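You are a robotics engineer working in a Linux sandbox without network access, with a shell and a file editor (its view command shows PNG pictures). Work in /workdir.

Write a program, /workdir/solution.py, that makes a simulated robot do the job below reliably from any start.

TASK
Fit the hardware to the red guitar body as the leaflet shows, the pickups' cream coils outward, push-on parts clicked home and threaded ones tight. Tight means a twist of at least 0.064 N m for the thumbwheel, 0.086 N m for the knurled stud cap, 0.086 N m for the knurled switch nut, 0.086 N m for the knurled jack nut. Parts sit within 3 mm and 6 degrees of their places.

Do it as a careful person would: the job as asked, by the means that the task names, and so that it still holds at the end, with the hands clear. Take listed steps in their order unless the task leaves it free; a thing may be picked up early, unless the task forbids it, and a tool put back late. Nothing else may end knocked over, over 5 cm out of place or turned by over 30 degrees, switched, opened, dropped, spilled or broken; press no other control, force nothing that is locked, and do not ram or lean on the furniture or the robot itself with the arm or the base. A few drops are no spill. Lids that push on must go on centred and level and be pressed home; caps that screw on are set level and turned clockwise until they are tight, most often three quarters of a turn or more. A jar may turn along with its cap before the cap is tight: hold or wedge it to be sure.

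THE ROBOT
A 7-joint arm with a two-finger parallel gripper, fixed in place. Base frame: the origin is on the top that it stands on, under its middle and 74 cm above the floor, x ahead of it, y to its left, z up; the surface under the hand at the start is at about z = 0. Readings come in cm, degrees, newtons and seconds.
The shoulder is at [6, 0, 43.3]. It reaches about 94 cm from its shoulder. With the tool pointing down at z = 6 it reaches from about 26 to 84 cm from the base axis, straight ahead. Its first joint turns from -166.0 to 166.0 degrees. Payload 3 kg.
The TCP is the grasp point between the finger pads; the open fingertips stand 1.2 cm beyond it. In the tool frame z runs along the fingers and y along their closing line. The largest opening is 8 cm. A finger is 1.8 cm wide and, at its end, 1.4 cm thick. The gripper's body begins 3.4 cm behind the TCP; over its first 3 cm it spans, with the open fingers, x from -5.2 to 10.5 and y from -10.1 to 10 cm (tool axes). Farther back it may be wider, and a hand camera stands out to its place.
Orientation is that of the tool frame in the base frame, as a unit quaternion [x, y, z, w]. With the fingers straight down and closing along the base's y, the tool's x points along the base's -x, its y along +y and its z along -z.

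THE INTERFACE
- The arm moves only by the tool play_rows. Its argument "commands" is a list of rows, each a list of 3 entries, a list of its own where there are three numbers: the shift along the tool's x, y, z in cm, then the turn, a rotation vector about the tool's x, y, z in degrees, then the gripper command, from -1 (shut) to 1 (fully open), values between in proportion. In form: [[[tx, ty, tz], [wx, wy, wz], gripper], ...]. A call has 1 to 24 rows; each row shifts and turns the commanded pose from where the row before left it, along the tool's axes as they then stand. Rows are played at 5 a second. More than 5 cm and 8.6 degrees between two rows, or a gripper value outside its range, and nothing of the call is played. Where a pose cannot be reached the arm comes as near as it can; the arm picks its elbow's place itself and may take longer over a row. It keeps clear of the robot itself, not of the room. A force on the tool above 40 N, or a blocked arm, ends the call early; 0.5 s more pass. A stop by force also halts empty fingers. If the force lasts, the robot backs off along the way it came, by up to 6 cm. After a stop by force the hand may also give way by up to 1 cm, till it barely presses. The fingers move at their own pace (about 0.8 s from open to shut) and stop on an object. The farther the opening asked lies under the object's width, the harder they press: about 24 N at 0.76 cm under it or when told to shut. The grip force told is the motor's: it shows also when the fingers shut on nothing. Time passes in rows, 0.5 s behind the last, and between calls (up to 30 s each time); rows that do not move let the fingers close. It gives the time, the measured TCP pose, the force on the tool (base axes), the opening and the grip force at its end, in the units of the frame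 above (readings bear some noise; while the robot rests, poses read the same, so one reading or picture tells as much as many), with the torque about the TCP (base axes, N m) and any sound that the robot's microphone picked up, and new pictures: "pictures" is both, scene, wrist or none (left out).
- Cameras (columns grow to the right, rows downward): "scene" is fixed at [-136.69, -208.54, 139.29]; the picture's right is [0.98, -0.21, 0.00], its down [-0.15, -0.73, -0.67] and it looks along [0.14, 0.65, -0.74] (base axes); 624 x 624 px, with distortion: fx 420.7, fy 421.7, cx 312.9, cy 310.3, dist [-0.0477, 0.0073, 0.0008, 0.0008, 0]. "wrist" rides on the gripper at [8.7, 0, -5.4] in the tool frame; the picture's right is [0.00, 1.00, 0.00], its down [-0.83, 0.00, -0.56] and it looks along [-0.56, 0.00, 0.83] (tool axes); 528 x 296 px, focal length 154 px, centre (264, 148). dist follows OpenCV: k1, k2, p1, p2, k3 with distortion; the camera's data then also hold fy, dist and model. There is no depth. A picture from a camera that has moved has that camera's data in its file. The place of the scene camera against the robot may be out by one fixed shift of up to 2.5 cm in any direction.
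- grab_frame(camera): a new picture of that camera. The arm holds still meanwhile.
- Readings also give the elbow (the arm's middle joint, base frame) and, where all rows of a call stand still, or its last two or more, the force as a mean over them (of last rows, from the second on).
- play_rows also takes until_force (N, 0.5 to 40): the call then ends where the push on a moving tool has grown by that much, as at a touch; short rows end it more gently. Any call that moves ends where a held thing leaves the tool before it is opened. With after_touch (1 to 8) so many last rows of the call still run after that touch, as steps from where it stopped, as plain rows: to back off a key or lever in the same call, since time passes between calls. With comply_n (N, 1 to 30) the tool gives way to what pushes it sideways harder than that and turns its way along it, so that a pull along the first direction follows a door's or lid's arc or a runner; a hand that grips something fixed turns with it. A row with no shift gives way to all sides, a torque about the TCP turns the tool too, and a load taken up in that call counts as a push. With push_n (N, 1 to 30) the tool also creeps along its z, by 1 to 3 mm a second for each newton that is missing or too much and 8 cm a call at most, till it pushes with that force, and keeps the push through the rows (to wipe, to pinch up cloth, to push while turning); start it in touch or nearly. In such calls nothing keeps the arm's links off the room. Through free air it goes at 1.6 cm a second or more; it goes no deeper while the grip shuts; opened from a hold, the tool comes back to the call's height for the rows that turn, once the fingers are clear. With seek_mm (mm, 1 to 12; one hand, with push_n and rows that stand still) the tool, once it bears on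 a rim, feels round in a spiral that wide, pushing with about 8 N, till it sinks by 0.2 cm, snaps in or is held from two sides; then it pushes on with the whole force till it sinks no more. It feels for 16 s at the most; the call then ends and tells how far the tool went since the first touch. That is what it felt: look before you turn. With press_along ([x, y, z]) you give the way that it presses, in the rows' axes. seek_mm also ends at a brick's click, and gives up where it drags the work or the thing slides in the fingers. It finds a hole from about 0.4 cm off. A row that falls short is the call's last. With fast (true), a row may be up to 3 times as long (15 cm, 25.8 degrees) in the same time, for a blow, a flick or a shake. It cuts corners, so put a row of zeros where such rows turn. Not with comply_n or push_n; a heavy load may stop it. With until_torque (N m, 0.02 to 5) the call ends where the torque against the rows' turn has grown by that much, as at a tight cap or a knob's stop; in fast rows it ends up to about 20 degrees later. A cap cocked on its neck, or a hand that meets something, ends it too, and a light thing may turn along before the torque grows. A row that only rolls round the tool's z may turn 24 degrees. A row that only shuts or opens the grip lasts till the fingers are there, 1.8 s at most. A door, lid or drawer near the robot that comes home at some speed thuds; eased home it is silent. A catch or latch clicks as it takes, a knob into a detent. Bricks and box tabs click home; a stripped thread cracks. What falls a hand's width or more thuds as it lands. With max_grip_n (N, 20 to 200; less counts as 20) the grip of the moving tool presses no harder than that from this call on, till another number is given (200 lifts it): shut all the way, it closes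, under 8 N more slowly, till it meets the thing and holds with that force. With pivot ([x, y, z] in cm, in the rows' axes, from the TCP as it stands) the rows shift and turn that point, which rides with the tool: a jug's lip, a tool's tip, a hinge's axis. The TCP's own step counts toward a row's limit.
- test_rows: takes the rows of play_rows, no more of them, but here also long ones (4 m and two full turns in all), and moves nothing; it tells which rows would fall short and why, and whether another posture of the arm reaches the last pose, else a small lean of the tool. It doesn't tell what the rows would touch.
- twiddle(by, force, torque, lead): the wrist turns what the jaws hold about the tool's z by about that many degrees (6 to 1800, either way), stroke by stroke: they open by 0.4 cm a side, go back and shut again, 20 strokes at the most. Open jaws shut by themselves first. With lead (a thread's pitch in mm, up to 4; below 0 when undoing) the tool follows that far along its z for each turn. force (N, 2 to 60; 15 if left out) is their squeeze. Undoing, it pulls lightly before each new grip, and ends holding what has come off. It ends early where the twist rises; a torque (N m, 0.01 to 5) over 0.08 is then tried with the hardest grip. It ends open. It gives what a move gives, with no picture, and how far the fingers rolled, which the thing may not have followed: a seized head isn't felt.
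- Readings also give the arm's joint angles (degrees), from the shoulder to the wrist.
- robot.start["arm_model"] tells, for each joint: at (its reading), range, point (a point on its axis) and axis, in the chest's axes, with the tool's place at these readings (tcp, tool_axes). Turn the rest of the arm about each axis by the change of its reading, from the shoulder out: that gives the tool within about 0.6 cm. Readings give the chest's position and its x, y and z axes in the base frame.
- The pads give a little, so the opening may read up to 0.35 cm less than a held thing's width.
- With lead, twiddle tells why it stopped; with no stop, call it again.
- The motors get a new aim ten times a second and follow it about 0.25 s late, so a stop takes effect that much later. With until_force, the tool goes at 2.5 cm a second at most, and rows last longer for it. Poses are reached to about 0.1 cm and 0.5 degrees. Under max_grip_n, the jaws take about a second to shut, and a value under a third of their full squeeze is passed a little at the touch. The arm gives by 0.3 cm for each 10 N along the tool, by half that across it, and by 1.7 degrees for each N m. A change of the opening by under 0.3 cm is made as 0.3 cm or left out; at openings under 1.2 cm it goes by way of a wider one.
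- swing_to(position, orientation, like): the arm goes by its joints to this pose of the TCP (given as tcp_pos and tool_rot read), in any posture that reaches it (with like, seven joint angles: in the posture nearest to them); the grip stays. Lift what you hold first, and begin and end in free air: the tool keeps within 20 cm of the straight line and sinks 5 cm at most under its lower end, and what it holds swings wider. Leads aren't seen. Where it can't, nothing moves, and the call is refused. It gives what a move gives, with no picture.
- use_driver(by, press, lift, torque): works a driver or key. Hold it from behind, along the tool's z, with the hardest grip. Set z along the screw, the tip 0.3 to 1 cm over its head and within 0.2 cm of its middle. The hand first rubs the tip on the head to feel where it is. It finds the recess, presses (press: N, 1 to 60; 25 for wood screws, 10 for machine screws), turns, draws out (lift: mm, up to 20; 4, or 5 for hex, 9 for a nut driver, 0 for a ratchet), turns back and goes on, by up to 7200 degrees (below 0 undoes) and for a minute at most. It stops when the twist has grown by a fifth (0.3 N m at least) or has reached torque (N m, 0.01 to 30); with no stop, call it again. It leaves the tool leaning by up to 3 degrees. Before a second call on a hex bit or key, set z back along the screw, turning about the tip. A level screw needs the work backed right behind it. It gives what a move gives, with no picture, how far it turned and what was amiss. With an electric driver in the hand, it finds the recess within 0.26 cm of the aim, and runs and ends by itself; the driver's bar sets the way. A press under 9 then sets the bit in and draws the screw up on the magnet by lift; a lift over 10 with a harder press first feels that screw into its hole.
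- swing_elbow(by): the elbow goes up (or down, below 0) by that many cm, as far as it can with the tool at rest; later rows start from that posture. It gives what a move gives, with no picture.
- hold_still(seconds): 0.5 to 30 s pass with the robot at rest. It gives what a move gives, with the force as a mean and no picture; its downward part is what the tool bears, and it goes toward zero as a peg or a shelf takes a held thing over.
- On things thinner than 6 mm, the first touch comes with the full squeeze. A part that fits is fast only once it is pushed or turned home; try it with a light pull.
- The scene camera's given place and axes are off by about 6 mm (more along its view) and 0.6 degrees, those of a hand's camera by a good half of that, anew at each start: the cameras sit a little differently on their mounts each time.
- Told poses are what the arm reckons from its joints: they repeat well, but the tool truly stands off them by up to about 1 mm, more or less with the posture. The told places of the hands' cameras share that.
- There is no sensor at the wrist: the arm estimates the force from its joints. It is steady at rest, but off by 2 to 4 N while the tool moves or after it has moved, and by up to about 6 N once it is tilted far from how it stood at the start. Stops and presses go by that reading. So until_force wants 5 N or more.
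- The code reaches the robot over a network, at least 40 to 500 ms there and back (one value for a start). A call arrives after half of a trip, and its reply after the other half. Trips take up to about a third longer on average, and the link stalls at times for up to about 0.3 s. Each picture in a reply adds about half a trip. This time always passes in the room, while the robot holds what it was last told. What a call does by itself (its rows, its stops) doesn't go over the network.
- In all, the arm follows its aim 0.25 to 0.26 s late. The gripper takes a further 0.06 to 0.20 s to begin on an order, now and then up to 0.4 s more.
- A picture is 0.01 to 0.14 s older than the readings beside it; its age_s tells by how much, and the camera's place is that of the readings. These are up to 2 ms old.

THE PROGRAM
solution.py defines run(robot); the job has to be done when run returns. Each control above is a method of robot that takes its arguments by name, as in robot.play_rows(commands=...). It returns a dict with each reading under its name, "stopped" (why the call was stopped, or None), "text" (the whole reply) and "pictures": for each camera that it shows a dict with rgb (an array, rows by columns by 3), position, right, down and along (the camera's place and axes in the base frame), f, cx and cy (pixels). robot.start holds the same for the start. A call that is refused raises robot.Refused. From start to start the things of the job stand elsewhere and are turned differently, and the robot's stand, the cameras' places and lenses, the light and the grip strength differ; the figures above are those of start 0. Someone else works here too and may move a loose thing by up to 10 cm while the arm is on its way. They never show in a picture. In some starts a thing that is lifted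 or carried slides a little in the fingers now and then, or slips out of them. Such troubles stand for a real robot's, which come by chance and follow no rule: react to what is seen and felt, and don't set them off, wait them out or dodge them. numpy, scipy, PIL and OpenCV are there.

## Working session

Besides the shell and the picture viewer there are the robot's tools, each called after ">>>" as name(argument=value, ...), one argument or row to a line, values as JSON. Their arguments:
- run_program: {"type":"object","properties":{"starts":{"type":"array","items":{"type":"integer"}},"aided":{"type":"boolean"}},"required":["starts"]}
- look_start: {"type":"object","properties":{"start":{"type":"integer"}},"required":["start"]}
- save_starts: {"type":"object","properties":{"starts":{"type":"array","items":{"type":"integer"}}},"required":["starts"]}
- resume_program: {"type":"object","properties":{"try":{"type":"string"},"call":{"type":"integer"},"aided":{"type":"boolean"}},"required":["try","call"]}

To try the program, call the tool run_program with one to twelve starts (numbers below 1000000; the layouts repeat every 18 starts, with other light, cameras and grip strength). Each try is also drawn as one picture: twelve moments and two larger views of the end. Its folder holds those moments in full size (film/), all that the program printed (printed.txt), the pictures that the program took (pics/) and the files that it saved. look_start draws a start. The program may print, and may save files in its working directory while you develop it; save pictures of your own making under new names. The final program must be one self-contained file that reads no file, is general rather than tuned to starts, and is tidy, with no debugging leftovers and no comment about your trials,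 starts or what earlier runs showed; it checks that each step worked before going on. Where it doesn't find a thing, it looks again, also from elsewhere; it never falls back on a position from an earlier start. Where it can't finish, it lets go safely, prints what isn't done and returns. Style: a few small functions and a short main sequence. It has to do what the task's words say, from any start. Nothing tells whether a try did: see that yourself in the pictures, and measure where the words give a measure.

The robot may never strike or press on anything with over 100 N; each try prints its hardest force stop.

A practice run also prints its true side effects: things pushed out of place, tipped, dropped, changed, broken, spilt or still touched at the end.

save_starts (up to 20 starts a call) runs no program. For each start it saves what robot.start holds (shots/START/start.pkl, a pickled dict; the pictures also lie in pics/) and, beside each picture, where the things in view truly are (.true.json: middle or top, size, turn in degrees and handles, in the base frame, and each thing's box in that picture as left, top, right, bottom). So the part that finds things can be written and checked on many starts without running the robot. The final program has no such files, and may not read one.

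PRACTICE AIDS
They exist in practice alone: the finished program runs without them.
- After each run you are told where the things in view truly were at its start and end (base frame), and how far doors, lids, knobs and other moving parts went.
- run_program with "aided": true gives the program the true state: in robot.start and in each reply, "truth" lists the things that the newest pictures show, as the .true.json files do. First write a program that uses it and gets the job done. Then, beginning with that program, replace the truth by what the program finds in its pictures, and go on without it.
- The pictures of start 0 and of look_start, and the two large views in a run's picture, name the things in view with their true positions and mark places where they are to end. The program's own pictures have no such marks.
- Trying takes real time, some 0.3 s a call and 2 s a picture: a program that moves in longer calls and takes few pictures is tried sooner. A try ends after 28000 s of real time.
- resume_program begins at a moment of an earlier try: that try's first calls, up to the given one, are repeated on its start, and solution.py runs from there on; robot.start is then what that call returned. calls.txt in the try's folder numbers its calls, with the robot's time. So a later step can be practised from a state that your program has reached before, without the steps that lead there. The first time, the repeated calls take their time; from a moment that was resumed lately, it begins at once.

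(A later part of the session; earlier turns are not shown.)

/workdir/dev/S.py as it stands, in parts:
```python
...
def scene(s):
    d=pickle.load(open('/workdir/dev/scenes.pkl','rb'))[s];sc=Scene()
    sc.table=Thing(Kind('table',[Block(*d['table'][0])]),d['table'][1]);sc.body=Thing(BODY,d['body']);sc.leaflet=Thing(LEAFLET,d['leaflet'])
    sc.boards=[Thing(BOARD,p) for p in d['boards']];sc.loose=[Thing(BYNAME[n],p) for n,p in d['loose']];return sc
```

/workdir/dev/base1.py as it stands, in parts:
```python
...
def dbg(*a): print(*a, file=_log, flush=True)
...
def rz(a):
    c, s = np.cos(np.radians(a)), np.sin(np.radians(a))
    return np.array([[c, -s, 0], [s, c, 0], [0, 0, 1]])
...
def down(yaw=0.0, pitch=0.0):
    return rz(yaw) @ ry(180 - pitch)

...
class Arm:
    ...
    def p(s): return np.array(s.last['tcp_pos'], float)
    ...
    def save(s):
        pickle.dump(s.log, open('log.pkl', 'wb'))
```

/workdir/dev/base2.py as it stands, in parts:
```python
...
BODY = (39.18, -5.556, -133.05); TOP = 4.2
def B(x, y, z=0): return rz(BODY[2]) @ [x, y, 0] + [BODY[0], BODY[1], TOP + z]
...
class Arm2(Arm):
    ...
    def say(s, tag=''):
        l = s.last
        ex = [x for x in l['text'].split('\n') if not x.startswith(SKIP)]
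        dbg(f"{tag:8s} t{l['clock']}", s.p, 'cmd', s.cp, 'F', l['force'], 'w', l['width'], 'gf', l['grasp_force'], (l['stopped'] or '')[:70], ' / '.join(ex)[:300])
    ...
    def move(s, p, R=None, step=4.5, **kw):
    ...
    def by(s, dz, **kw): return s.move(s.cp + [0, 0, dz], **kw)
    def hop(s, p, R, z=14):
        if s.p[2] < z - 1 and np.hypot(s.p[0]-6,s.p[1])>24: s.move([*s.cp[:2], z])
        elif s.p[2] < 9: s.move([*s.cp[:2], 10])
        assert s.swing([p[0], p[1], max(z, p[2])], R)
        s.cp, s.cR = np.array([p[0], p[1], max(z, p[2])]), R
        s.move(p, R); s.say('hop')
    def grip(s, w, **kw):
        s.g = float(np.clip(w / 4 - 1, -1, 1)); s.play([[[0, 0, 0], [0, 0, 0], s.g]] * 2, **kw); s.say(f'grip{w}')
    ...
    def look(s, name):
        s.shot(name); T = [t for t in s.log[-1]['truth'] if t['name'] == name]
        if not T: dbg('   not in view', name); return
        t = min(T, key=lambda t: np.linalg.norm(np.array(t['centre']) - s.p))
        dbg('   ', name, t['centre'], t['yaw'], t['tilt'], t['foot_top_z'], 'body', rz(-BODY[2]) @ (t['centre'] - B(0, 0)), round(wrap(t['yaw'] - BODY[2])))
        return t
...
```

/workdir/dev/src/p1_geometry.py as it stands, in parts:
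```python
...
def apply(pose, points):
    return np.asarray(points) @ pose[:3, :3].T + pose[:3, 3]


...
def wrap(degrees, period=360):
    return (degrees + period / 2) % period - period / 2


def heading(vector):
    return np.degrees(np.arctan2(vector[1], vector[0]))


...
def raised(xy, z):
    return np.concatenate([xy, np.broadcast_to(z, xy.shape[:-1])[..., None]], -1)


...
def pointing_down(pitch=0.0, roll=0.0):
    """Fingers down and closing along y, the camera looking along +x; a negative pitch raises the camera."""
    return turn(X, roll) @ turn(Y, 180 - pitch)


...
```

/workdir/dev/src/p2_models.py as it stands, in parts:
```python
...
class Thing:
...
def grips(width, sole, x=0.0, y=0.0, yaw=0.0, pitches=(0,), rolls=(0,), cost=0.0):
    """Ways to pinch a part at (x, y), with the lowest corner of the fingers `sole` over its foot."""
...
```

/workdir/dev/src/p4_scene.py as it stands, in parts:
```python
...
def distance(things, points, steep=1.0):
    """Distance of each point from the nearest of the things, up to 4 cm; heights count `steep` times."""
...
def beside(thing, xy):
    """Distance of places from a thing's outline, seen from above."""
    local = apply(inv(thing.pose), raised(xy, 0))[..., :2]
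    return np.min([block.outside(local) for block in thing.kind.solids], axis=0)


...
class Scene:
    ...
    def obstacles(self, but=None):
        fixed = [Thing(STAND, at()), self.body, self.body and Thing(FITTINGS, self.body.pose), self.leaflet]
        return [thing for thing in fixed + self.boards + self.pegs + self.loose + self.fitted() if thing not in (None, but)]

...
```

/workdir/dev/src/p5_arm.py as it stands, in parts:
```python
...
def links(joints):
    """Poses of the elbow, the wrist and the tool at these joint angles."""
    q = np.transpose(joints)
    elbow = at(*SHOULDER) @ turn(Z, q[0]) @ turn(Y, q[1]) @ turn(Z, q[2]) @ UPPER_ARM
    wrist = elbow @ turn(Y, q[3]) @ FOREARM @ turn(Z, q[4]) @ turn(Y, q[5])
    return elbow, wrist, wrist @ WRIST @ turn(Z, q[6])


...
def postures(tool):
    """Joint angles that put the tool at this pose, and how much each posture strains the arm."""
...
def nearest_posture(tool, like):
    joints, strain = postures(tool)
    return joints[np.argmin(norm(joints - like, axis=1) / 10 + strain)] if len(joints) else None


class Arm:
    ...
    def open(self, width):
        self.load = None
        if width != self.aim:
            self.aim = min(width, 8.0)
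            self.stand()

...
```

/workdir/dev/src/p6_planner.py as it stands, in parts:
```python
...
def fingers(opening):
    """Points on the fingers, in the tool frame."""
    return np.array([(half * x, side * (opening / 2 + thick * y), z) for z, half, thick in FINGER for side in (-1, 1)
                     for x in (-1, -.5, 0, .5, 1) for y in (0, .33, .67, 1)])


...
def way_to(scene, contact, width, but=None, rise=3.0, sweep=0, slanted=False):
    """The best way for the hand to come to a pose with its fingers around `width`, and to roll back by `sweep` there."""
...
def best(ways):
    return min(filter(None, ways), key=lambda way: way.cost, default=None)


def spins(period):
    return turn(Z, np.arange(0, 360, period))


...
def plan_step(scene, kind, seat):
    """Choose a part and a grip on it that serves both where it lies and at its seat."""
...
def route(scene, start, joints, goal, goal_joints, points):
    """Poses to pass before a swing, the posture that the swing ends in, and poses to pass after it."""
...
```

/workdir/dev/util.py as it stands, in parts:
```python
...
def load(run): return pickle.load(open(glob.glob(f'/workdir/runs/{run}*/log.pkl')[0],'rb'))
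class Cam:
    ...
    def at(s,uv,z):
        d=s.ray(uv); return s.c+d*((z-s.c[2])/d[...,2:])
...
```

```bash
cd /workdir/dev; cat > t4.py <<'E'
from S import *
import sys
def ang(T): return (round(wrap(heading(-T[:2,0]))),round(np.degrees(np.arccos(-T[2,2]))))
for s in map(int,sys.argv[1:]):
    sc=scene(s);t0=time.time();out=[];q=np.array([0,20,0,130,0,30,0.]);pose=links(q)[2]
    def go(way,load=None):
        global q,pose
        pts=np.vstack([PALM,fingers(way.opening)]+([] if load is None else [load]))
        try:
            a,l,b=route(sc,pose,q,way.hover,way.joints,pts)
            if a[-1][2,3]>20: out.append(f'   high route {a[-1][:3,3]} {b[0][:3,3]}')
        except Trouble as e: out.append(f'   NO ROUTE {pose[:3,3]} {way.hover[:3,3]}')
        q,pose=nearest_posture(way.hover,way.joints),way.hover
    for kind,seat in STEPS:
        for it in range(3):
            try: p=plan_step(sc,kind,seat)
            except Trouble as e: out.append(f'FAIL {e}');break
            if p.cost>10 or not p.final: out.append(f'{kind.name} cost {p.cost:.1f} final {p.final} at {p.thing.pose[:2,3]} grip {p.grip.pose[:3,3]} take {ang(p.take.contact)} {p.take.cost:.1f} play {p.take.opening-p.grip.width:.1f} place {p.place.contact[:3,3]} {ang(p.place.contact)} {p.place.cost:.1f} play {p.place.opening-p.grip.width:.1f}')
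            go(p.take);sc.loose.remove(p.thing)
            if p.thing.pose[2,3]>1.5: sc.pegs.append(p.thing)
            go(p.place,apply(inv(p.grip.pose),kind.points))
            if p.final: break
            sc.loose.append(Thing(kind,p.place.contact@inv(p.grip.pose)))
        if kind.turns:
            z={WHEEL:5.6,CAP:7.25}.get(kind,5.65)
            w=best(way_to(sc,sc.body.pose@at(*seat[:2,3],z)@sp@pointing_down(),2*kind.radius,sweep=125) for sp in spins(15))
            if not w or w.cost>5: out.append(f'twiddle {kind.name} {w and round(w.cost,1)}')
        sc.steps_done.append((kind,seat))
    print('==',s,round(time.time()-t0),'s');print('\n'.join('  '+o for o in out),flush=True)
E
(timeout 560 python t4.py 0 1 2 3 4 5 6 7 8 > /tmp/a.txt 2>&1 &) ; timeout 560 python t4.py 14 16 9 10 11 12 13 15 17 > /tmp/b.txt 2>&1; cat /tmp/a.txt /tmp/b.txt
```

```text
Traceback (most recent call last):
  File "/workdir/dev/t4.py", line 16, in <module>
    try: p=plan_step(sc,kind,seat)
           ~~~~~~~~~^^^^^^^^^^^^^^
  File "/workdir/dev/src/p6_planner.py", line 105, in plan_step
    take = way_to_take(scene, thing, grip)
  File "/workdir/dev/src/p6_planner.py", line 61, in way_to_take
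    return best(way_to(scene, thing.pose @ spin @ grip.pose, grip.width, thing, slanted=slanted)
  File "/workdir/dev/src/p6_planner.py", line 52, in best
    return min(filter(None, ways), key=lambda way: way.cost, default=None)
  File "/workdir/dev/src/p6_planner.py", line 61, in <genexpr>
    return best(way_to(scene, thing.pose @ spin @ grip.pose, grip.width, thing, slanted=slanted)
                ~~~~~~^^^^^^^^^^^^^^^^^^^^^^^^^^^^^^^^^^^^^^^^^^^^^^^^^^^^^^^^^^^^^^^^^^^^^^^^^^
  File "/workdir/dev/src/p6_planner.py", line 37, in way_to
    for lift in [(0, 0, rise)] + slanted * [contact[:3, 2] * rise / contact[2, 2]]:
                                 ~~~~~~~~^~~~~~~~~~~~~~~~~~~~~~~~~~~~~~~~~~~~~~~~~
TypeError: can't multiply sequence by non-int of type 'numpy.bool'
```

```bash
cd /workdir/dev; pkill -f t4.py; sed -i 's/for lift in \[(0, 0, rise)\] + slanted \* \[contact\[:3, 2\] \* rise \/ contact\[2, 2\]\]:/for lift in ((0, 0, rise), contact[:3, 2] * rise \/ contact[2, 2])[:1 + slanted]:/' src/p6_planner.py
(timeout 560 python t4.py 0 1 2 3 4 5 6 7 8 > /tmp/a.txt 2>&1 &) ; timeout 560 python t4.py 14 16 9 10 11 12 13 15 17 > /tmp/b.txt 2>&1; cat /tmp/a.txt /tmp/b.txt
```

```text
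== 0 27 s
     high route [40.    0.   20.34] [37.  66.   9.7]
  FAIL the switch disc is out of reach
  switch tip cost 6.8 final False at [43.1  0.3] grip [-0.   -0.55  1.28] take (31, 0) 3.7 play 0.7 place [ 42.73 -19.48   1.28] (60, 0) 5.5 play 1.2
  cream knob cost 10.3 final True at [19.8  2.5] grip [-0.01  0.    1.84] take (-175, 15) 6.3 play 1.2 place [21.45 48.79  7.14] (-139, 15) 2.4 play 1.2
== 1 25 s
     high route [40.    0.   20.34] [36.9 50.7  5.4]
  pickup cost 13.5 final True at [ 17.7 -16.1] grip [-0.   -0.01  2.19] take (147, 15) 4.0 play 1.2 place [30.08  4.04  5.69] (-1, 15) 7.9 play 1.2
  control plate cost 11.1 final True at [49.2 48.5] grip [-4.    0.    1.05] take (-76, 0) 3.8 play 1.2 place [18.91 25.52  5.55] (-83, 0) 6.3 play 1.2
== 2 25 s
     high route [49.71  0.   20.34] [27.7 50.   5.4]
  switch tip cost 5.0 final False at [ 24.9 -31.9] grip [0.   0.   1.28] take (-39, 0) 3.0 play 1.2 place [ 25.   -37.     1.28] (-120, 0) 5.6 play 1.2
  control plate cost 14.7 final True at [39.2 45. ] grip [6.   0.   1.05] take (90, 0) 2.2 play 1.2 place [19.08 25.2   5.55] (98, 0) 10.8 play 1.2
== 3 26 s
     high route [40.    0.   20.34] [39.1 42.3  5.4]
  FAIL the tailpiece is out of reach
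  FAIL the control plate has no way to its seat
  cream knob cost 11.8 final True at [  1.2 -19.6] grip [-0.01  0.    1.84] take (102, 15) 3.4 play 1.2 place [19.71  7.27  7.14] (-138, 15) 6.9 play 1.2
  black knob cost 12.4 final True at [ 23.1 -29.6] grip [0.14 0.   1.93] take (-75, 45) 2.2 play 1.2 place [20.15  3.34  7.23] (27, 45) 5.7 play 1.2
== 4 28 s
     high route [40.    0.   20.34] [37.1 47.8  5.4]
  tailpiece cost 14.9 final True at [-2.1 31.3] grip [0.14 0.   1.63] take (165, 45) 7.9 play 1.2 place [29.35 17.82  6.23] (5, 45) 2.5 play 1.2
  FAIL the control plate has no way to its seat
== 5 28 s
     high route [40.    0.   20.34] [34.2 45.1  5.4]
  pickup cost 12.2 final True at [ 57.6 -35.3] grip [-0.  0.  2.] take (57, 0) 3.4 play 0.7 place [30.46 -6.38  5.5 ] (-87, 0) 5.8 play 0.7
  FAIL the control plate has no way to its seat
  black knob cost 10.2 final True at [ 25.1 -47.9] grip [-0.   0.   1.9] take (-30, 0) 2.4 play 1.2 place [18.36 12.41  7.2 ] (-162, 0) 7.8 play 0.4
  cream knob cost 12.3 final True at [  6.8 -19.8] grip [-0.01  0.    1.84] take (100, 15) 3.3 play 1.2 place [19.14  8.48  7.14] (-177, 15) 7.5 play 0.4
  black knob cost 11.4 final True at [ 20.5 -26.1] grip [0.14 0.   1.93] take (-58, 45) 2.3 play 1.2 place [20.    4.63  7.23] (33, 45) 4.6 play 1.2
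== 6 28 s
     high route [49.71  0.   20.34] [40.6 30.6  5.4]
  FAIL the stud cap is out of reach
  switch tip cost 5.7 final False at [ 41.2 -54.5] grip [-0.55  0.    1.28] take (-93, 0) 2.6 play 0.7 place [ 25.27 -39.52   1.28] (60, 0) 5.6 play 1.2
  FAIL the control plate has no way to its seat
== 14 21 s
     high route [59.71  0.   20.34] [65.4 20.1  5.4]
  pickup cost 10.2 final False at [  6.1 -18.3] grip [0.   0.14 2.28] take (-126, 45) 5.7 play 1.2 place [ -5.07 -40.12   2.28] (-120, 45) 5.3 play 1.2
  FAIL the pickup is out of reach
  switch tip cost 7.4 final False at [ 17.  -41.7] grip [-0.14 -0.53  1.28] take (47, 0) 2.8 play 1.2 place [ -2.53 -39.86   1.28] (-15, 0) 5.7 play 1.2
== 16 23 s
     high route [49.71  0.   20.34] [33.3 30.   5.4]
  twiddle stud cap 5.1
  FAIL the control plate has no way to its seat
  cream knob cost 13.9 final True at [  7.2 -45.4] grip [-0.01  0.    1.84] take (73, 15) 2.6 play 1.2 place [19.32  5.73  7.14] (-150, 15) 9.7 play 1.2
  FAIL the black knob has no way to its seat
  cream knob cost 14.2 final True at [ 10.7 -30.7] grip [-0.01  0.    1.84] take (105, 15) 3.0 play 1.2 place [20.42 -2.2   7.14] (165, 15) 9.7 play 0.7
== 9 19 s
     high route [40.    0.   20.34] [31.7 56.4  5.4]
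  pickup cost 12.3 final True at [ 17.2 -10.8] grip [0.   0.14 2.28] take (-5, 45) 3.1 play 1.2 place [30.82  9.73  5.78] (-2, 45) 4.8 play 1.2
== 10 24 s
     high route [49.71  0.   20.34] [29.6 47.6  5.4]
  FAIL the stud cap is out of reach
== 11 22 s
     high route [40.    0.   20.34] [33.4 56.2  5.4]
  switch tip cost 5.9 final False at [ 12.2 -20.9] grip [0.   0.   1.28] take (108, 0) 3.9 play 1.2 place [ 16.   -34.     1.28] (-150, 0) 5.9 play 1.2
== 12 19 s
     high route [49.71  0.   20.34] [31.1 52.7  5.4]
  FAIL the cream knob is out of reach
== 13 22 s
     high route [40.    0.   20.34] [30.1 56.4  5.4]
  black knob cost 10.3 final True at [ -2.6 -15.9] grip [0.14 0.   1.93] take (-96, 45) 2.8 play 1.2 place [21.48 14.71  7.23] (-30, 45) 3.0 play 1.2
== 15 20 s
     high route [49.71  0.   20.34] [32.  50.5  5.4]
  pickup cost 15.4 final True at [ 17.1 -18.1] grip [ 0. -0.  2.] take (117, 0) 6.6 play 0.7 place [33.18  1.09  5.5 ] (93, 0) 5.7 play 0.7
  switch tip cost 5.8 final False at [ 25.8 -14.9] grip [ 0.   -0.    1.28] take (157, 0) 3.8 play 1.2 place [ 25.   -16.     1.28] (120, 0) 6.7 play 1.2
  control plate cost 15.3 final True at [43.5 45.5] grip [-6.02  0.    1.29] take (-90, 20) 3.5 play 1.2 place [20.24 23.79  6.39] (-79, 20) 8.0 play 1.2
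== 17 19 s
     high route [40.    0.   20.34] [34.1 58.5  5.4]
  FAIL the pickup is out of reach
  black knob cost 11.7 final True at [ 15.1 -13.8] grip [0.14 0.   1.93] take (-20, 45) 4.8 play 1.2 place [19.9  24.56  7.23] (57, 45) 2.4 play 1.2
```

```bash
cd /workdir/dev; cat > t5.py <<'E'
from S import *
import sys
def blockers(sc,T,w,but):
    out=[]
    for nm,P in (('palm',PALM),('fing',fingers(w))):
        c=apply(T,P)
        out+=[(round(float(distance([t],c,3).min()),2),nm,t.kind.name) for t in sc.obstacles(but)]+[(round(c[:,2].min()*3,2),nm,'table')]
    return sorted(out)[:3]
def dense(s,kind,near,G):
    sc=scene(s);th=min((t for t in sc.loose if t.kind is kind),key=lambda t:norm(t.pose[:2,3]-near))
    order=[k for k,_ in STEPS];sc.loose=[t for t in sc.loose if order.index(t.kind)>=order.index(kind) and (t.kind is not kind or t is th)]
    R=[]
    for lab,g in G:
        for sp in spins(min(kind.period,360) if kind.period>15 else 5):
            T=th.pose@sp@g.pose
            c=min(gap(sc,[T],PALM,th,3),gap(sc,[T],fingers(g.width+.4),th,6)*3)
            R.append((c,lab,T,g))
    R.sort(key=lambda r:-r[0]);print(s,kind.name,th.pose[:2,3],round(heading(th.pose[:2,0])))
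    n=0
    for c,lab,T,g in R[:200]:
        J,st=postures(T)
        if len(J): print('   ',round(c,2),lab,round(heading(-T[:2,0])),round(st.min(),1),blockers(sc,T,g.width+.4,th));n+=1
        if n>4: break
P=(0,15,30,-15,-23,-30,-38,-45,-52)
dense(3,TAILPIECE,(3,30),[((p,r,x),grips(1.7,.1,x=x,pitches=(p,),rolls=(r,))[0]) for p in P for r in (0,10,-10,20,-20) for x in (0,-2.5,2.5,-4,4)])
for s,k,n,w in ((6,CAP,(15,16),1.55),(10,CAP,(5,26),1.55),(10,CAP,(62,34),1.55),(12,CREAM_KNOB,(4,-14),2.4)):
    dense(s,k,n,[((p,r),grips(w,.2,pitches=(p,),rolls=(r,))[0]) for p in P for r in (0,10,-10)])
for s,n in ((14,(-11,-16)),(17,(17,-7))):
    dense(s,PICKUP,n,[((p,r,yaw,off),grips(w,1.2,*(at(yaw=yaw)[:2,0]*off),yaw=yaw,pitches=(p,),rolls=(r,))[0]) for p in P for r in (0,10,-10,20,-20) for w,yaw,offs in ((3.8,90,(0,2)),(3.8,-90,(0,2)),(6.9,0,(0,1)),(6.9,180,(0,1))) for off in offs])
E
timeout 560 python t5.py
```

```text
3 tailpiece [ 3.1 30. ] -2
    -1.44 (-52, 0, 4) 178 1.7 [(-1.44, 'palm', 'robot stand'), (np.float64(0.24), 'palm', 'table'), (np.float64(0.3), 'fing', 'table')]
    -1.5 (-52, 0, 2.5) 178 1.7 [(-1.5, 'palm', 'robot stand'), (np.float64(0.24), 'palm', 'table'), (np.float64(0.3), 'fing', 'table')]
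    -1.54 (-45, 0, 4) 178 1.7 [(-1.54, 'palm', 'robot stand'), (np.float64(0.3), 'fing', 'table'), (np.float64(2.85), 'palm', 'table')]
    -1.57 (-38, 0, 4) 178 1.8 [(-1.57, 'palm', 'robot stand'), (np.float64(0.3), 'fing', 'table'), (4.0, 'fing', 'black knob')]
    -1.58 (-52, 0, 0) 178 1.7 [(-1.58, 'palm', 'robot stand'), (np.float64(0.24), 'palm', 'table'), (np.float64(0.3), 'fing', 'table')]
6 stud cap [15.3 16. ] -73
    -0.64 (-52, 0) 47 1.5 [(-0.64, 'palm', 'guitar body'), (-0.64, 'palm', 'robot stand'), (np.float64(0.54), 'palm', 'table')]
    -0.72 (-45, 0) -18 1.9 [(-0.72, 'palm', 'robot stand'), (-0.07, 'palm', 'guitar body'), (np.float64(0.6), 'fing', 'table')]
    -0.77 (-52, 0) 52 1.4 [(-0.77, 'palm', 'robot stand'), (0.14, 'palm', 'guitar body'), (np.float64(0.54), 'palm', 'table')]
    -0.86 (-45, 0) -23 1.9 [(-0.86, 'palm', 'robot stand'), (-0.43, 'palm', 'guitar body'), (np.float64(0.6), 'fing', 'table')]
    -0.89 (-52, 0) 57 1.4 [(-0.89, 'palm', 'robot stand'), (np.float64(0.54), 'palm', 'table'), (np.float64(0.6), 'fing', 'table')]
10 stud cap [ 5.4 26.4] -104
    2.46 (-45, 0) 91 1.4 [(np.float64(0.6), 'fing', 'table'), (2.46, 'palm', 'guitar body'), (2.47, 'palm', 'robot stand')]
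    2.31 (-45, 0) 96 1.4 [(np.float64(0.6), 'fing', 'table'), (2.31, 'palm', 'robot stand'), (np.float64(3.15), 'palm', 'table')]
    2.17 (30, 0) -84 1.9 [(np.float64(0.6), 'fing', 'table'), (2.17, 'palm', 'robot stand'), (2.65, 'palm', 'guitar body')]
    2.17 (-45, 0) 101 1.4 [(np.float64(0.6), 'fing', 'table'), (2.17, 'palm', 'robot stand'), (np.float64(3.15), 'palm', 'table')]
    2.04 (-45, 0) 106 1.4 [(np.float64(0.6), 'fing', 'table'), (2.04, 'palm', 'robot stand'), (np.float64(3.15), 'palm', 'table')]
10 stud cap [62.3 34.4] -43
    0.64 (30, 0) -93 4.6 [(np.float64(0.6), 'fing', 'table'), (0.64, 'palm', 'leaflet'), (1.64, 'fing', 'leaflet')]
    0.63 (30, 0) -88 5.3 [(np.float64(0.6), 'fing', 'table'), (0.63, 'palm', 'leaflet'), (1.63, 'fing', 'leaflet')]
    0.54 (-52, 0) 97 3.2 [(np.float64(0.54), 'palm', 'table'), (np.float64(0.6), 'fing', 'table'), (0.8, 'palm', 'leaflet')]
    0.54 (-52, 0) 102 2.6 [(np.float64(0.54), 'palm', 'table'), (np.float64(0.6), 'fing', 'table'), (0.66, 'palm', 'leaflet')]
    0.54 (-52, 0) 107 2.3 [(0.54, 'palm', 'leaflet'), (np.float64(0.54), 'palm', 'table'), (np.float64(0.6), 'fing', 'table')]
12 cream knob [  4.7 -14. ] -118
    0.54 (-52, 0) -103 1.7 [(np.float64(0.54), 'palm', 'table'), (np.float64(0.6), 'fing', 'table'), (0.71, 'palm', 'robot stand')]
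    0.54 (-52, 0) -98 1.7 [(np.float64(0.54), 'palm', 'table'), (np.float64(0.6), 'fing', 'table'), (0.89, 'palm', 'robot stand')]
    0.54 (-52, 0) -93 1.7 [(np.float64(0.54), 'palm', 'table'), (np.float64(0.6), 'fing', 'table'), (1.07, 'palm', 'robot stand')]
    0.54 (-52, 0) -88 1.7 [(np.float64(0.54), 'palm', 'table'), (np.float64(0.6), 'fing', 'table'), (1.1, 'palm', 'robot stand')]
    0.54 (-52, 0) -83 1.7 [(np.float64(0.54), 'palm', 'table'), (np.float64(0.6), 'fing', 'table'), (0.92, 'palm', 'robot stand')]
14 pickup [-10.9 -16.3] -44
    2.21 (-52, 10, -90, 2) -121 1.6 [(2.21, 'palm', 'robot stand'), (np.float64(2.79), 'fing', 'table'), (np.float64(3.49), 'palm', 'table')]
    1.39 (-45, 10, -90, 2) -124 1.7 [(1.39, 'palm', 'robot stand'), (np.float64(2.79), 'fing', 'table'), (4.0, 'fing', 'black knob')]
    1.17 (-52, 20, -90, 2) -110 1.6 [(np.float64(1.17), 'palm', 'table'), (1.49, 'palm', 'robot stand'), (np.float64(2.01), 'fing', 'table')]
    0.94 (-52, 0, -90, 2) -134 1.6 [(0.94, 'palm', 'robot stand'), (np.float64(3.54), 'palm', 'table'), (np.float64(3.6), 'fing', 'table')]
    0.84 (-38, 10, -90, 2) -126 1.8 [(0.84, 'palm', 'robot stand'), (np.float64(2.79), 'fing', 'table'), (4.0, 'fing', 'black knob')]
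17 pickup [16.8 -6.6] -96
    2.39 (-52, 10, 90, 2) 7 1.6 [(2.39, 'palm', 'robot stand'), (2.77, 'palm', 'guitar body'), (np.float64(2.79), 'fing', 'table')]
    2.28 (-45, 20, 90, 2) 13 1.7 [(np.float64(2.01), 'fing', 'table'), (2.28, 'palm', 'robot stand'), (np.float64(2.56), 'palm', 'table')]
    1.19 (-38, 20, 90, 2) 9 1.9 [(1.19, 'palm', 'robot stand'), (np.float64(2.01), 'fing', 'table'), (3.02, 'fing', 'black knob')]
    1.17 (-52, 20, 90, 0) 18 1.6 [(np.float64(1.17), 'palm', 'table'), (1.88, 'palm', 'robot stand'), (np.float64(2.01), 'fing', 'table')]
    1.17 (-52, 20, 90, 2) 18 1.5 [(np.float64(1.17), 'palm', 'table'), (np.float64(2.01), 'fing', 'table'), (2.94, 'fing', 'black knob')]
```

```bash
cd /workdir; cat dev/base1.py dev/base2.py > solution.py; cat >> solution.py <<'E'
def run(robot):
    a = Arm2(robot)
    try:
        a.hop([33, -8, 22], down(0)); t = a.look('guitar body')
        c, Y = np.array([*t['centre'][:2], 0]), t['yaw']
        web = rz(Y) @ [3.58, 0, 0]
        a.g = 1; a.hop(c + web + [0, 0, 9], down(Y + 90)); a.look('guitar body')
        a.move(c + web + [0, 0, 4.25], step=.5, until_force=8); a.say('in')
        a.grip(0)
        for k in range(1, 6):
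            d = -3 * k
            a.move(c + rz(d) @ web + [0, 0, 4.25], down(Y + 90 + d)); a.say(f'rot{d}'); dbg(a.last['moment']); a.look('guitar body')
        a.move(a.cp + [-1, 0, 0]); a.say('pull'); dbg(a.last['moment']); a.look('guitar body')
        a.grip(8); a.by(6); a.look('guitar body')
    finally:
        a.save()
E
cd dev; python - <<'E'
from S import *
for s in (1,2,3,4,5,6,15,16):
    sc=scene(s);rim=apply(sc.body.pose,raised(BODY.blocks[0].rim(),0))
    print(s,sc.body.pose[:2,3],round(heading(sc.body.pose[:2,0]),1),'leaflet gap',apply(inv(sc.leaflet.pose),rim)[:,1].max().round(1),'boards',[beside(b,rim[:,:2]).min().round(1) for b in sc.boards],'loose',sorted((round(float(beside(t,rim[:,:2]).min()),1),t.kind.name) for t in sc.loose)[:3])
E
```

```text
1 [30.18 12.73] -90.6 leaflet gap -5.4 boards [np.float64(2.3), np.float64(3.9)] loose [(5.1, 'stud cap'), (5.8, 'switch nut'), (7.0, 'jack nut')]
2 [30.79 10.56] -89.9 leaflet gap -5.1 boards [np.float64(4.5), np.float64(5.0)] loose [(6.0, 'control plate'), (6.7, 'jack plate'), (7.3, 'cream knob')]
3 [29.85 -0.08] -93.3 leaflet gap -2.2 boards [np.float64(3.4), np.float64(8.4)] loose [(4.5, 'bridge'), (6.4, 'stud cap'), (6.9, 'pickup ring')]
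4 [30.13  7.34] -84.9 leaflet gap -5.2 boards [np.float64(8.5), np.float64(6.1)] loose [(5.7, 'cream knob'), (6.0, 'stud cap'), (7.5, 'control plate')]
5 [30.02  2.3 ] -87.1 leaflet gap -4.0 boards [np.float64(6.6), np.float64(8.3)] loose [(4.6, 'tailpiece'), (8.5, 'black knob'), (10.1, 'pickup ring')]
6 [32.27 -8.29] -90.4 leaflet gap -2.6 boards [np.float64(4.8), np.float64(7.2)] loose [(4.1, 'stud cap'), (7.2, 'stud cap'), (7.5, 'jack nut')]
15 [32.71  9.77] -86.9 leaflet gap -4.0 boards [np.float64(8.5), np.float64(6.2)] loose [(5.5, 'switch tip'), (5.7, 'tailpiece'), (7.4, 'pickup')]
16 [30.96 -8.95] -90.1 leaflet gap -3.5 boards [np.float64(3.7), np.float64(4.5)] loose [(4.9, 'stud cap'), (6.3, 'control plate'), (6.4, 'jack plate')]
```

>>> run_program(
  starts=[16],
  aided=true,
)

```text
start 16: the program crashed; ended at 0 s after 1 calls; force stops 0; side effects: none; picture: runs/024_start16/film.png
truly, at the start (base frame, cm): guitar body middle [31.0, -9.0, 3.2], turned -90.0 degrees; pickup middle [15.7, -37.4, 1.2], turned -97.0 degrees; pickup middle [24.7, -61.7, 1.2], turned -9.0 degrees; control plate middle [44.5, 24.2, 1.8], turned -94.0 degrees; switch disc middle [38.7, 28.2, 1.8], turned -94.0 degrees; jack plate middle [38.1, 20.2, 1.8], turned -94.0 degrees; pickup ring middle [41.9, -42.5, 2.1], turned 13.0 degrees; pickup ring middle [47.6, -41.2, 2.1], turned 13.0 degrees; knurled switch nut middle [35.3, -39.9, 2.0], turned -77.0 degrees; leaflet middle [60.3, -1.5, 13.3], turned -88.0 degrees; parts board middle [39.0, 24.6, 1.1], turned -94.0 degrees
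truly, at the end (base frame, cm): guitar body middle [31.0, -9.0, 3.2], turned -90.0 degrees; pickup middle [15.7, -37.4, 1.2], turned -97.0 degrees; pickup middle [24.7, -61.7, 1.2], turned -9.0 degrees; control plate middle [44.5, 24.2, 1.8], turned -94.0 degrees; switch disc middle [38.7, 28.2, 1.8], turned -94.0 degrees; jack plate middle [38.1, 20.2, 1.8], turned -94.0 degrees; pickup ring middle [41.9, -42.5, 2.1], turned 13.0 degrees; pickup ring middle [47.6, -41.2, 2.1], turned 13.0 degrees; knurled switch nut middle [35.3, -39.9, 2.0], turned -77.0 degrees; leaflet middle [60.3, -1.5, 13.3], turned -88.0 degrees; parts board middle [39.0, 24.6, 1.1], turned -94.0 degrees
Traceback (most recent call last):
  File "solution.py", line 177, in run
    a.hop([33, -8, 22], down(0)); t = a.look('guitar body')
    ~~~~~^^^^^^^^^^^^^^^^^^^^^^^
  File "solution.py", line 141, in hop
    assert s.swing([p[0], p[1], max(z, p[2])], R)
           ~~~~~~~^^^^^^^^^^^^^^^^^^^^^^^^^^^^^^^
AssertionError
```

```bash
cd /workdir; cat runs/024_start16/dbg.txt; cat runs/024_start16/calls.txt
```

```text
refused [33 -8 22] [ 43.33 -55.57 -83.38 170.43 -77.09  57.2   32.  ] it found no way there; nothing movedcat: runs/024_start16/calls.txt: No such file or directory
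```

```bash
cd /workdir; python - <<'E'
import pickle
for s in range(18,38):
    d=pickle.load(open(f'shots/{s}/start.pkl','rb'));print(s,d['tcp_pos'],d['tool_rot'],d['joint angles'])
E
cd dev; python - <<'E'
from S import *
J,c=postures(at(33,-8,22)@pointing_down());i=np.argsort(c)[:60:6];print(np.c_[J[i],c[i]])
E
```

```text
18 [23.66, 47.49, 35.63] [0.0, 1.0, 0.0, 0.0] [68.0, -1.6, 1.6, 132.3, 0.1, 49.3, 69.5]
19 [47.4, 29.77, 28.26] [0.0, 1.0, 0.0, 0.0] [35.5, 6.5, 0.2, 134.8, 0.0, 38.7, 35.7]
20 [47.3, 17.12, 31.14] [0.001, 1.0, 0.0, -0.001] [19.3, -6.4, 3.2, 145.8, 0.5, 40.7, 22.2]
21 [40.74, 35.05, 35.96] [0.0, 1.0, 0.0, 0.0] [42.9, -4.0, 2.3, 134.6, 0.2, 49.4, 45.1]
22 [31.99, 36.47, 28.69] [0.0, 1.0, 0.0, 0.0] [51.4, -3.2, 3.2, 146.6, 0.3, 36.6, 54.3]
23 [48.4, -3.45, 27.61] [-0.001, 1.0, 0.0, 0.0] [21.5, -5.7, -26.8, 151.0, -4.6, 34.2, -1.4]
24 [30.55, -37.66, 28.01] [-0.001, 1.0, 0.001, 0.0] [-56.6, -2.0, -0.3, 146.4, 0.0, 35.6, -57.0]
25 [44.74, -18.73, 29.15] [0.001, 1.0, 0.0, 0.0] [-23.3, -6.5, -2.6, 149.7, -0.5, 36.9, -25.4]
26 [25.75, -38.89, 29.82] [-0.001, 1.0, -0.001, 0.0] [-63.0, -6.5, 0.0, 148.4, 0.0, 38.0, -63.2]
27 [30.9, 34.03, 34.62] [-0.001, 1.0, 0.0, 0.0] [51.9, -14.7, 1.9, 148.5, 0.7, 46.2, 53.3]
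28 [17.2, 45.9, 34.48] [0.0, 1.0, -0.001, 0.0] [72.8, -6.0, 3.5, 139.4, 0.5, 46.7, 75.9]
29 [48.38, -3.19, 29.29] [0.0, 1.0, 0.0, 0.0] [10.0, -7.8, -14.7, 150.5, -3.2, 37.0, -2.0]
30 [47.09, -11.57, 27.95] [0.0, 1.0, 0.0, 0.0] [42.1, -10.1, -59.6, 150.3, -15.0, 35.8, -4.9]
31 [39.18, 34.18, 29.22] [0.0, 1.0, 0.0, 0.0] [45.8, 0.4, 0.0, 141.1, 0.0, 38.5, 45.8]
32 [52.4, 15.0, 31.68] [0.0, 1.0, 0.0, 0.0] [16.9, -0.7, 1.1, 138.0, 0.0, 42.7, 17.9]
33 [45.86, 13.65, 28.43] [0.0, 1.0, 0.0, 0.0] [16.0, -7.0, 3.0, 151.6, 0.6, 35.4, 18.5]
34 [43.77, 34.92, 31.49] [0.0, 1.0, 0.0, 0.0] [42.8, 3.5, 0.0, 132.9, 0.0, 43.6, 42.7]
35 [47.48, 9.6, 27.65] [-0.001, 1.0, 0.0, -0.001] [10.0, -5.0, 3.1, 150.9, 0.4, 34.3, 12.7]
36 [39.86, 34.73, 30.46] [-0.001, 1.0, 0.0, 0.0] [45.0, 0.3, 0.7, 139.0, 0.0, 40.8, 45.7]
37 [48.0, -10.98, 26.01] [0.0, 1.0, 0.0, -0.001] [-14.6, -1.4, -0.1, 149.7, 0.0, 31.8, -14.7]
[[  44.76  -68.27  -86.88  169.94  -82.97   69.16   34.      5.2 ]
 [-135.24   68.27   93.12  169.94  -82.97   69.16   34.      5.64]
 [ -71.86   14.59   63.47  147.74  151.87  -28.55 -164.      6.22]
 [ -75.03   16.11   67.54  148.25  148.32  -29.22 -160.      6.39]
 [ -77.73   17.78   71.13  148.81  144.72  -30.03 -156.      6.89]
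 [ 103.57  -16.93 -110.61  148.52  146.53  -29.61 -158.      7.11]
 [ 101.06  -18.69 -107.24  149.12  142.91  -30.49 -154.      7.77]]
```

```bash
cd /workdir; sed -i 's/a.hop(\[33, -8, 22\], down(0))/a.hop([35, -8, 14], down(0))/' solution.py
```

```text
(no output)
```

>>> run_program(
  starts=[16],
  aided=true,
)

```text
start 16: the program ran to its end; ended at 20 s after 23 calls; force stops 1, the hardest at 40 N; side effects: none; picture: runs/025_start16/film.png
truly, at the start (base frame, cm): guitar body middle [31.0, -9.0, 3.2], turned -90.0 degrees; pickup middle [15.7, -37.4, 1.2], turned -97.0 degrees; pickup middle [24.7, -61.7, 1.2], turned -9.0 degrees; control plate middle [44.5, 24.2, 1.8], turned -94.0 degrees; switch disc middle [38.7, 28.2, 1.8], turned -94.0 degrees; jack plate middle [38.1, 20.2, 1.8], turned -94.0 degrees; pickup ring middle [41.9, -42.5, 2.1], turned 13.0 degrees; pickup ring middle [47.6, -41.2, 2.1], turned 13.0 degrees; knurled switch nut middle [35.3, -39.9, 2.0], turned -77.0 degrees; leaflet middle [60.3, -1.5, 13.3], turned -88.0 degrees; parts board middle [39.0, 24.6, 1.1], turned -94.0 degrees
truly, at the end (base frame, cm): guitar body middle [29.9, -8.9, 3.2], turned -101.0 degrees; pickup middle [15.7, -37.4, 1.2], turned -97.0 degrees; pickup middle [24.7, -61.7, 1.2], turned -9.0 degrees; control plate middle [44.5, 24.2, 1.8], turned -94.0 degrees; pickup ring middle [41.9, -42.5, 2.1], turned 13.0 degrees; pickup ring middle [47.6, -41.2, 2.1], turned 13.0 degrees; volume knob middle [27.8, -43.5, 0.7], turned -9.0 degrees; knurled switch nut middle [35.3, -39.9, 2.0], turned -77.0 degrees; leaflet middle [60.3, -1.5, 13.3], turned -88.0 degrees; parts board middle [42.3, -42.4, 1.1], turned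 -77.0 degrees; parts board middle [39.0, 24.6, 1.1], turned -94.0 degrees
```

```bash
cd /workdir; cat runs/025_start16/dbg.txt
```

```text
swing [35 -8 14] [ 24.77  12.67 -24.36 165.55  61.07   5.93 -60.  ] -> [ 21.7  12.3 -21.6 165.7  60.3   5.2 -59.5] [35.03 -8.04 14.02] 2.3 None
hop      t3.1 [35.06 -8.02 14.  ] cmd [35. -8. 14.] F [-0.1, 2.2, -0.8] w 8.01 gf 0.1  
    guitar body [31.0, -9.0, 3.2] -90.0 0 [0.0, 6.3] body [ 8.1  -3.63 -1.  ] 43
swing [ 31.   -12.58  14.  ] [ 23.5   12.89 -31.2  166.89  73.06   6.94 -80.  ] -> [ 20.9  12.4 -28.9 167.   73.    6.4 -80.2] [ 30.98 -12.56  14.04] 1.6 None
hop      t5.7 [ 30.97 -12.58   8.93] cmd [ 31.   -12.58   9.  ] F [-2.8, 0.0, -1.4] w 8.01 gf 0.1  
    guitar body [31.0, -9.0, 3.2] -90.0 0 [0.0, 6.3] body [ 8.1  -3.63 -1.  ] 43
in       t8.6 [ 31.02 -12.57   4.15] cmd [ 31.   -12.58   4.25] F [-0.9, 0.4, -1.3] w 8.01 gf 0.2  
grip0    t10.1 [ 31.01 -12.49   4.17] cmd [ 31.   -12.58   4.25] F [-1.0, 5.0, -1.5] w 6.16 gf 43.3  
rot-3    t10.9 [ 30.89 -12.51   4.12] cmd [ 30.81 -12.58   4.25] F [1.0, 0.3, -0.5] w 6.16 gf 42.9  
[0.32, 0.05, 1.11]
    guitar body [30.9, -9.0, 3.2] -91.0 0 [0.0, 6.3] body [ 8.17 -3.7  -1.  ] 42
rot-6    t12.1 [ 30.79 -12.53   4.13] cmd [ 30.79 -12.53   4.13] F [0.2, 3.2, 0.6] w 6.16 gf 43.2 stopped in row 1: the force on the tool passed its limit at 40 N (the  stops so far: 1, the hardest at 40 N
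[-0.2, 0.08, -0.05]
    guitar body [30.8, -9.0, 3.2] -91.0 0 [0.0, 6.3] body [ 8.24 -3.77 -1.  ] 42
rot-9    t13.2 [ 30.46 -12.44   4.16] cmd [ 30.44 -12.54   4.25] F [-1.0, 6.5, -0.1] w 6.19 gf 43.1  stops so far: 1, the hardest at 40 N
[-1.08, 0.36, 1.18]
    guitar body [30.7, -8.9, 3.2] -95.0 0 [0.0, 6.3] body [ 8.23 -3.91 -1.  ] 38
rot-12   t14.2 [ 30.31 -12.46   4.16] cmd [ 30.26 -12.5    4.25] F [-2.3, 1.5, -10.0] w 6.24 gf 43.4  stops so far: 1, the hardest at 40 N
[-0.76, 0.34, 1.22]
    guitar body [30.7, -9.0, 3.2] -97.0 0 [0.0, 6.3] body [ 8.31 -3.85 -1.  ] 36
rot-15   t15.3 [ 30.09 -12.38   4.18] cmd [ 30.07 -12.46   4.25] F [-3.5, 0.4, -1.5] w 6.27 gf 42.8  stops so far: 1, the hardest at 40 N
[1.01, -0.35, 1.61]
    guitar body [30.6, -8.9, 3.2] -99.0 0 [0.0, 6.3] body [ 8.3  -3.99 -1.  ] 34
pull     t16.4 [ 29.36 -12.38   4.19] cmd [ 29.07 -12.46   4.25] F [0.9, 0.3, -4.3] w 6.24 gf 43.8  stops so far: 1, the hardest at 40 N
[0.59, -0.16, 0.74]
    guitar body [30.0, -8.9, 3.2] -101.0 0 [0.0, 6.3] body [ 8.71 -4.43 -1.  ] 32
grip8    t18.2 [ 29.27 -12.39   4.18] cmd [ 29.07 -12.46   4.25] F [-1.8, 1.5, -1.1] w 8.01 gf 0.0  stops so far: 1, the hardest at 40 N
    guitar body [29.9, -8.9, 3.2] -101.0 0 [0.0, 6.3] body [ 8.78 -4.5  -1.  ] 32
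```

```bash
cd /workdir/dev; cat > t6.py <<'E'
from S import *
ST=[Thing(STAND,at())]
def mindrop(body,rolls=(0,)):
    for drop in np.arange(0,1.6,.15):
        for x in (0,-4,4,-6,6):
            for r in rolls:
                for sp in (0,180):
                    g=grips(3.4,-.15-abs(r)*.055,x=x,rolls=(r,))[0]
                    T=at(z=drop)@body@CONTROLS@at(yaw=sp)@g.pose
                    c=distance(ST,apply(T,PALM),3).min()
                    if c>.2 and apply(T,fingers(4))[:,2].min()>4.22 and len(postures(T)[0]): return f'{drop:.2f}/{x*(1 if sp==0 else -1)}/{r}'
    return '-'
for s in (16,6,3,5,4,1,2,15):
    sc=scene(s);B=sc.body.pose;print(s)
    for th in (0,-5,-10,-15,-20,-25):
        row=[]
        for dx in (-2,0,2):
            P=B@at(dx,0,0,th);rim=apply(P,raised(BODY.blocks[0].rim(),0))
            dy=min(-apply(inv(sc.leaflet.pose),rim)[:,1].max()-.8,3.5)
            P=B@at(dx,dy,0,th);row.append(f'dy{dy:.1f} {mindrop(P)} {mindrop(P,(5,-5,8,-8))}')
        print('   ',th,' | '.join(row), '   in place:',mindrop(B@at(yaw=th)),mindrop(B@at(yaw=th),(5,-5,8,-8)))
E
timeout 500 python t6.py
```

```text
16
    0 dy2.7 - - | dy2.7 - - | dy2.8 1.50/6/0 0.75/6/5    in place: - -
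    -5 dy1.9 - - | dy1.9 - - | dy2.0 - -    in place: - -
    -10 dy1.1 1.50/-6/0 0.90/-6/-5 | dy1.1 - - | dy1.2 - -    in place: - -
    -15 dy0.4 1.50/-4/0 0.75/-6/-5 | dy0.4 1.50/-6/0 0.75/-6/-5 | dy0.5 - -    in place: 1.50/-6/0 0.90/-6/-5
    -20 dy-0.3 1.50/-4/0 0.60/-6/-5 | dy-0.2 1.50/-4/0 0.60/-6/-5 | dy-0.2 1.50/-6/0 0.60/-6/-5    in place: 1.50/-4/0 0.60/-6/-5
    -25 dy-0.9 0.30/-6/0 0.60/-4/-5 | dy-0.8 0.30/-4/0 0.60/-4/-5 | dy-0.8 0.30/-4/0 0.60/-4/-5    in place: 0.30/-4/0 0.60/-4/5
6
    0 dy1.8 - - | dy1.8 - - | dy1.8 - 0.75/6/5    in place: - -
    -5 dy0.9 - 0.90/-6/-8 | dy0.9 - - | dy0.9 - -    in place: - -
    -10 dy0.1 1.50/-6/0 0.90/-4/-8 | dy0.1 - 0.90/-6/-8 | dy0.1 - -    in place: - -
    -15 dy-0.6 1.50/-4/0 0.75/-4/-5 | dy-0.6 1.50/-6/0 0.75/-6/-5 | dy-0.6 - 0.75/-6/-5    in place: 1.50/-6/0 0.60/-6/-5
    -20 dy-1.3 0.45/-6/0 0.60/-4/-5 | dy-1.3 0.45/-6/0 0.60/-4/-5 | dy-1.3 0.45/-6/0 0.60/-4/-5    in place: 0.30/-4/0 0.60/-4/5
    -25 dy-1.9 0.30/-4/0 0.60/-4/5 | dy-1.9 0.30/-4/0 0.60/-4/-5 | dy-1.9 0.30/-4/0 0.60/-4/-5    in place: 0.30/0/0 0.60/0/5
3
    0 dy1.2 1.50/-4/0 0.90/-4/-8 | dy1.4 1.50/-4/0 0.90/-4/-8 | dy1.6 1.50/-6/0 0.90/-6/-8    in place: 1.50/-4/0 1.05/-4/-8
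    -5 dy0.4 1.50/0/0 0.90/0/8 | dy0.6 1.50/-4/0 0.90/-4/-8 | dy0.8 1.50/-4/0 0.90/-4/-8    in place: 1.50/-4/0 0.90/-4/-8
    -10 dy-0.3 1.50/0/0 0.90/0/8 | dy-0.1 1.50/0/0 0.90/0/8 | dy0.1 1.50/-4/0 0.90/-4/-8    in place: 1.50/0/0 0.90/0/8
    -15 dy-1.0 1.50/0/0 0.90/0/8 | dy-0.8 1.50/0/0 0.90/0/8 | dy-0.6 1.50/0/0 0.90/0/8    in place: 1.50/0/0 0.90/0/5
    -20 dy-1.6 1.50/0/0 0.90/0/5 | dy-1.4 1.50/0/0 0.90/0/5 | dy-1.2 1.50/0/0 0.90/0/5    in place: 1.50/0/0 0.60/-6/-5
    -25 dy-2.1 0.30/-6/0 0.60/-6/5 | dy-1.9 1.50/0/0 0.60/-6/-5 | dy-1.7 1.50/0/0 0.60/-6/-5    in place: 0.30/-4/0 0.60/-4/5
5
    0 dy3.3 1.50/0/0 0.90/0/5 | dy3.2 1.50/-4/0 0.90/-4/-8 | dy3.2 1.50/-4/0 0.90/-4/-8    in place: 1.50/-4/0 1.20/-4/-8
    -5 dy2.5 1.50/0/0 0.90/0/5 | dy2.4 1.50/0/0 0.90/0/5 | dy2.3 1.50/-4/0 0.90/-4/-8    in place: 1.50/-4/0 1.05/-4/-8
    -10 dy1.7 1.50/0/0 0.90/0/5 | dy1.6 1.50/0/0 0.90/0/5 | dy1.5 1.50/-4/0 0.90/0/5    in place: 1.50/0/0 0.90/0/8
    -15 dy0.9 1.50/0/0 0.90/0/5 | dy0.8 1.50/0/0 0.90/0/5 | dy0.7 1.50/0/0 0.90/0/5    in place: 1.50/0/0 0.90/0/8
    -20 dy0.2 1.50/0/0 0.90/0/5 | dy0.1 1.50/0/0 0.90/0/5 | dy0.0 1.50/0/0 0.90/0/5    in place: 1.50/0/0 0.90/0/5
    -25 dy-0.5 0.30/-6/0 0.60/-6/5 | dy-0.5 1.50/0/0 0.75/-6/-5 | dy-0.6 1.50/0/0 0.75/-6/-5    in place: 1.50/0/0 0.75/-4/-5
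4
    0 dy3.5 1.50/0/0 0.90/0/5 | dy3.5 1.50/0/0 0.90/0/5 | dy3.5 1.50/0/0 0.90/0/5    in place: 1.50/0/0 1.20/0/8
    -5 dy3.5 1.50/0/0 0.90/0/5 | dy3.5 1.50/0/0 0.90/0/5 | dy3.5 1.50/0/0 0.90/0/5    in place: 1.50/0/0 1.05/0/8
    -10 dy3.5 0.30/-6/0 0.60/-6/5 | dy3.5 1.50/0/0 0.75/4/5 | dy3.2 1.50/0/0 0.75/4/5    in place: 1.50/0/0 0.90/0/8
    -15 dy3.0 0.30/-4/0 0.60/-4/5 | dy2.7 0.30/-6/0 0.60/-6/5 | dy2.4 1.50/0/0 0.75/-4/-5    in place: 0.30/-6/0 0.60/-6/5
    -20 dy2.2 0.30/-4/0 0.60/-4/5 | dy1.9 0.30/-6/0 0.60/-4/-5 | dy1.7 0.45/-6/0 0.60/-6/-5    in place: 0.30/-6/0 0.60/-6/5
    -25 dy1.5 0.30/-4/0 0.60/-4/5 | dy1.2 0.30/-4/0 0.60/-4/5 | dy1.0 0.30/-6/0 0.60/-4/-5    in place: 0.30/-4/0 0.60/-4/5
1
    0 dy3.5 0.30/-4/0 0.60/-4/5 | dy3.5 0.30/-4/0 0.60/-4/5 | dy3.5 0.30/-6/0 0.60/-6/5    in place: 0.30/-4/0 0.60/-4/5
    -5 dy3.5 0.30/-4/0 0.60/0/5 | dy3.5 0.30/-4/0 0.60/-4/5 | dy3.5 0.30/-6/0 0.60/-4/-5    in place: 0.30/-4/0 0.60/-4/5
    -10 dy3.0 0.30/0/0 0.60/0/5 | dy2.9 0.30/-4/0 0.60/-4/5 | dy2.9 0.30/-4/0 0.60/-4/5    in place: 0.30/-4/0 0.60/-4/5
    -15 dy2.2 0.30/0/0 0.60/0/5 | dy2.2 0.30/0/0 0.60/0/5 | dy2.2 0.30/-4/0 0.60/-4/5    in place: 0.30/0/0 0.60/0/5
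    -20 dy1.5 0.30/0/0 0.60/0/5 | dy1.5 0.30/0/0 0.60/0/5 | dy1.5 0.30/0/0 0.60/0/5    in place: 0.30/0/0 0.60/0/5
    -25 dy0.9 0.30/0/0 0.60/0/5 | dy0.9 0.30/0/0 0.60/0/5 | dy0.9 0.30/0/0 0.60/0/5    in place: 0.30/0/0 0.60/0/5
2
    0 dy3.5 0.30/-6/0 0.60/-4/-5 | dy3.5 0.45/-6/0 0.60/-6/-5 | dy3.5 1.50/0/0 0.75/4/5    in place: 0.45/-6/0 0.60/-6/-5
    -5 dy3.5 0.30/-4/0 0.60/-4/5 | dy3.5 0.30/-6/0 0.60/-6/5 | dy3.4 1.50/0/0 0.75/0/5    in place: 0.30/-6/0 0.60/-6/5
    -10 dy2.7 0.30/-4/0 0.60/-4/5 | dy2.6 0.30/-4/0 0.60/-4/5 | dy2.6 0.30/-6/0 0.60/-6/5    in place: 0.30/-4/0 0.60/-4/5
    -15 dy2.0 0.30/0/0 0.60/0/5 | dy1.9 0.30/-4/0 0.60/-4/5 | dy1.8 0.30/-4/0 0.60/-4/5    in place: 0.30/-4/0 0.60/-4/5
    -20 dy1.3 0.30/0/0 0.60/0/5 | dy1.2 0.30/0/0 0.60/0/5 | dy1.1 0.30/-4/0 0.60/-4/5    in place: 0.30/0/0 0.60/0/5
    -25 dy0.6 0.30/0/0 0.60/0/5 | dy0.5 0.30/0/0 0.60/0/5 | dy0.4 0.30/0/0 0.60/0/5    in place: 0.30/0/0 0.60/0/5
15
    0 dy3.3 0.30/4/0 0.60/4/5 | dy3.2 0.30/4/0 0.60/4/5 | dy3.1 0.30/4/0 0.60/4/5    in place: 1.50/0/0 0.90/0/8
    -5 dy2.5 0.30/-6/0 0.60/4/5 | dy2.4 0.30/6/0 0.60/4/5 | dy2.3 0.30/6/0 0.60/4/5    in place: 0.45/-6/0 0.60/-6/-5
    -10 dy1.6 0.30/-4/0 0.60/-4/5 | dy1.5 0.30/-6/0 0.60/4/5 | dy1.5 1.50/0/0 0.60/4/5    in place: 0.30/-6/0 0.60/-6/5
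    -15 dy0.9 0.30/-4/0 0.60/-4/5 | dy0.8 0.30/-4/0 0.60/0/5 | dy0.7 0.30/-6/0 0.60/0/5    in place: 0.30/-4/0 0.60/-4/5
    -20 dy0.2 0.30/0/0 0.60/0/5 | dy0.1 0.30/-4/0 0.60/0/5 | dy-0.0 0.30/-4/0 0.60/0/5    in place: 0.30/-4/0 0.60/0/5
    -25 dy-0.5 0.30/0/0 0.60/0/5 | dy-0.6 0.30/0/0 0.60/0/5 | dy-0.7 0.30/0/0 0.60/0/5    in place: 0.30/0/0 0.60/0/5
```

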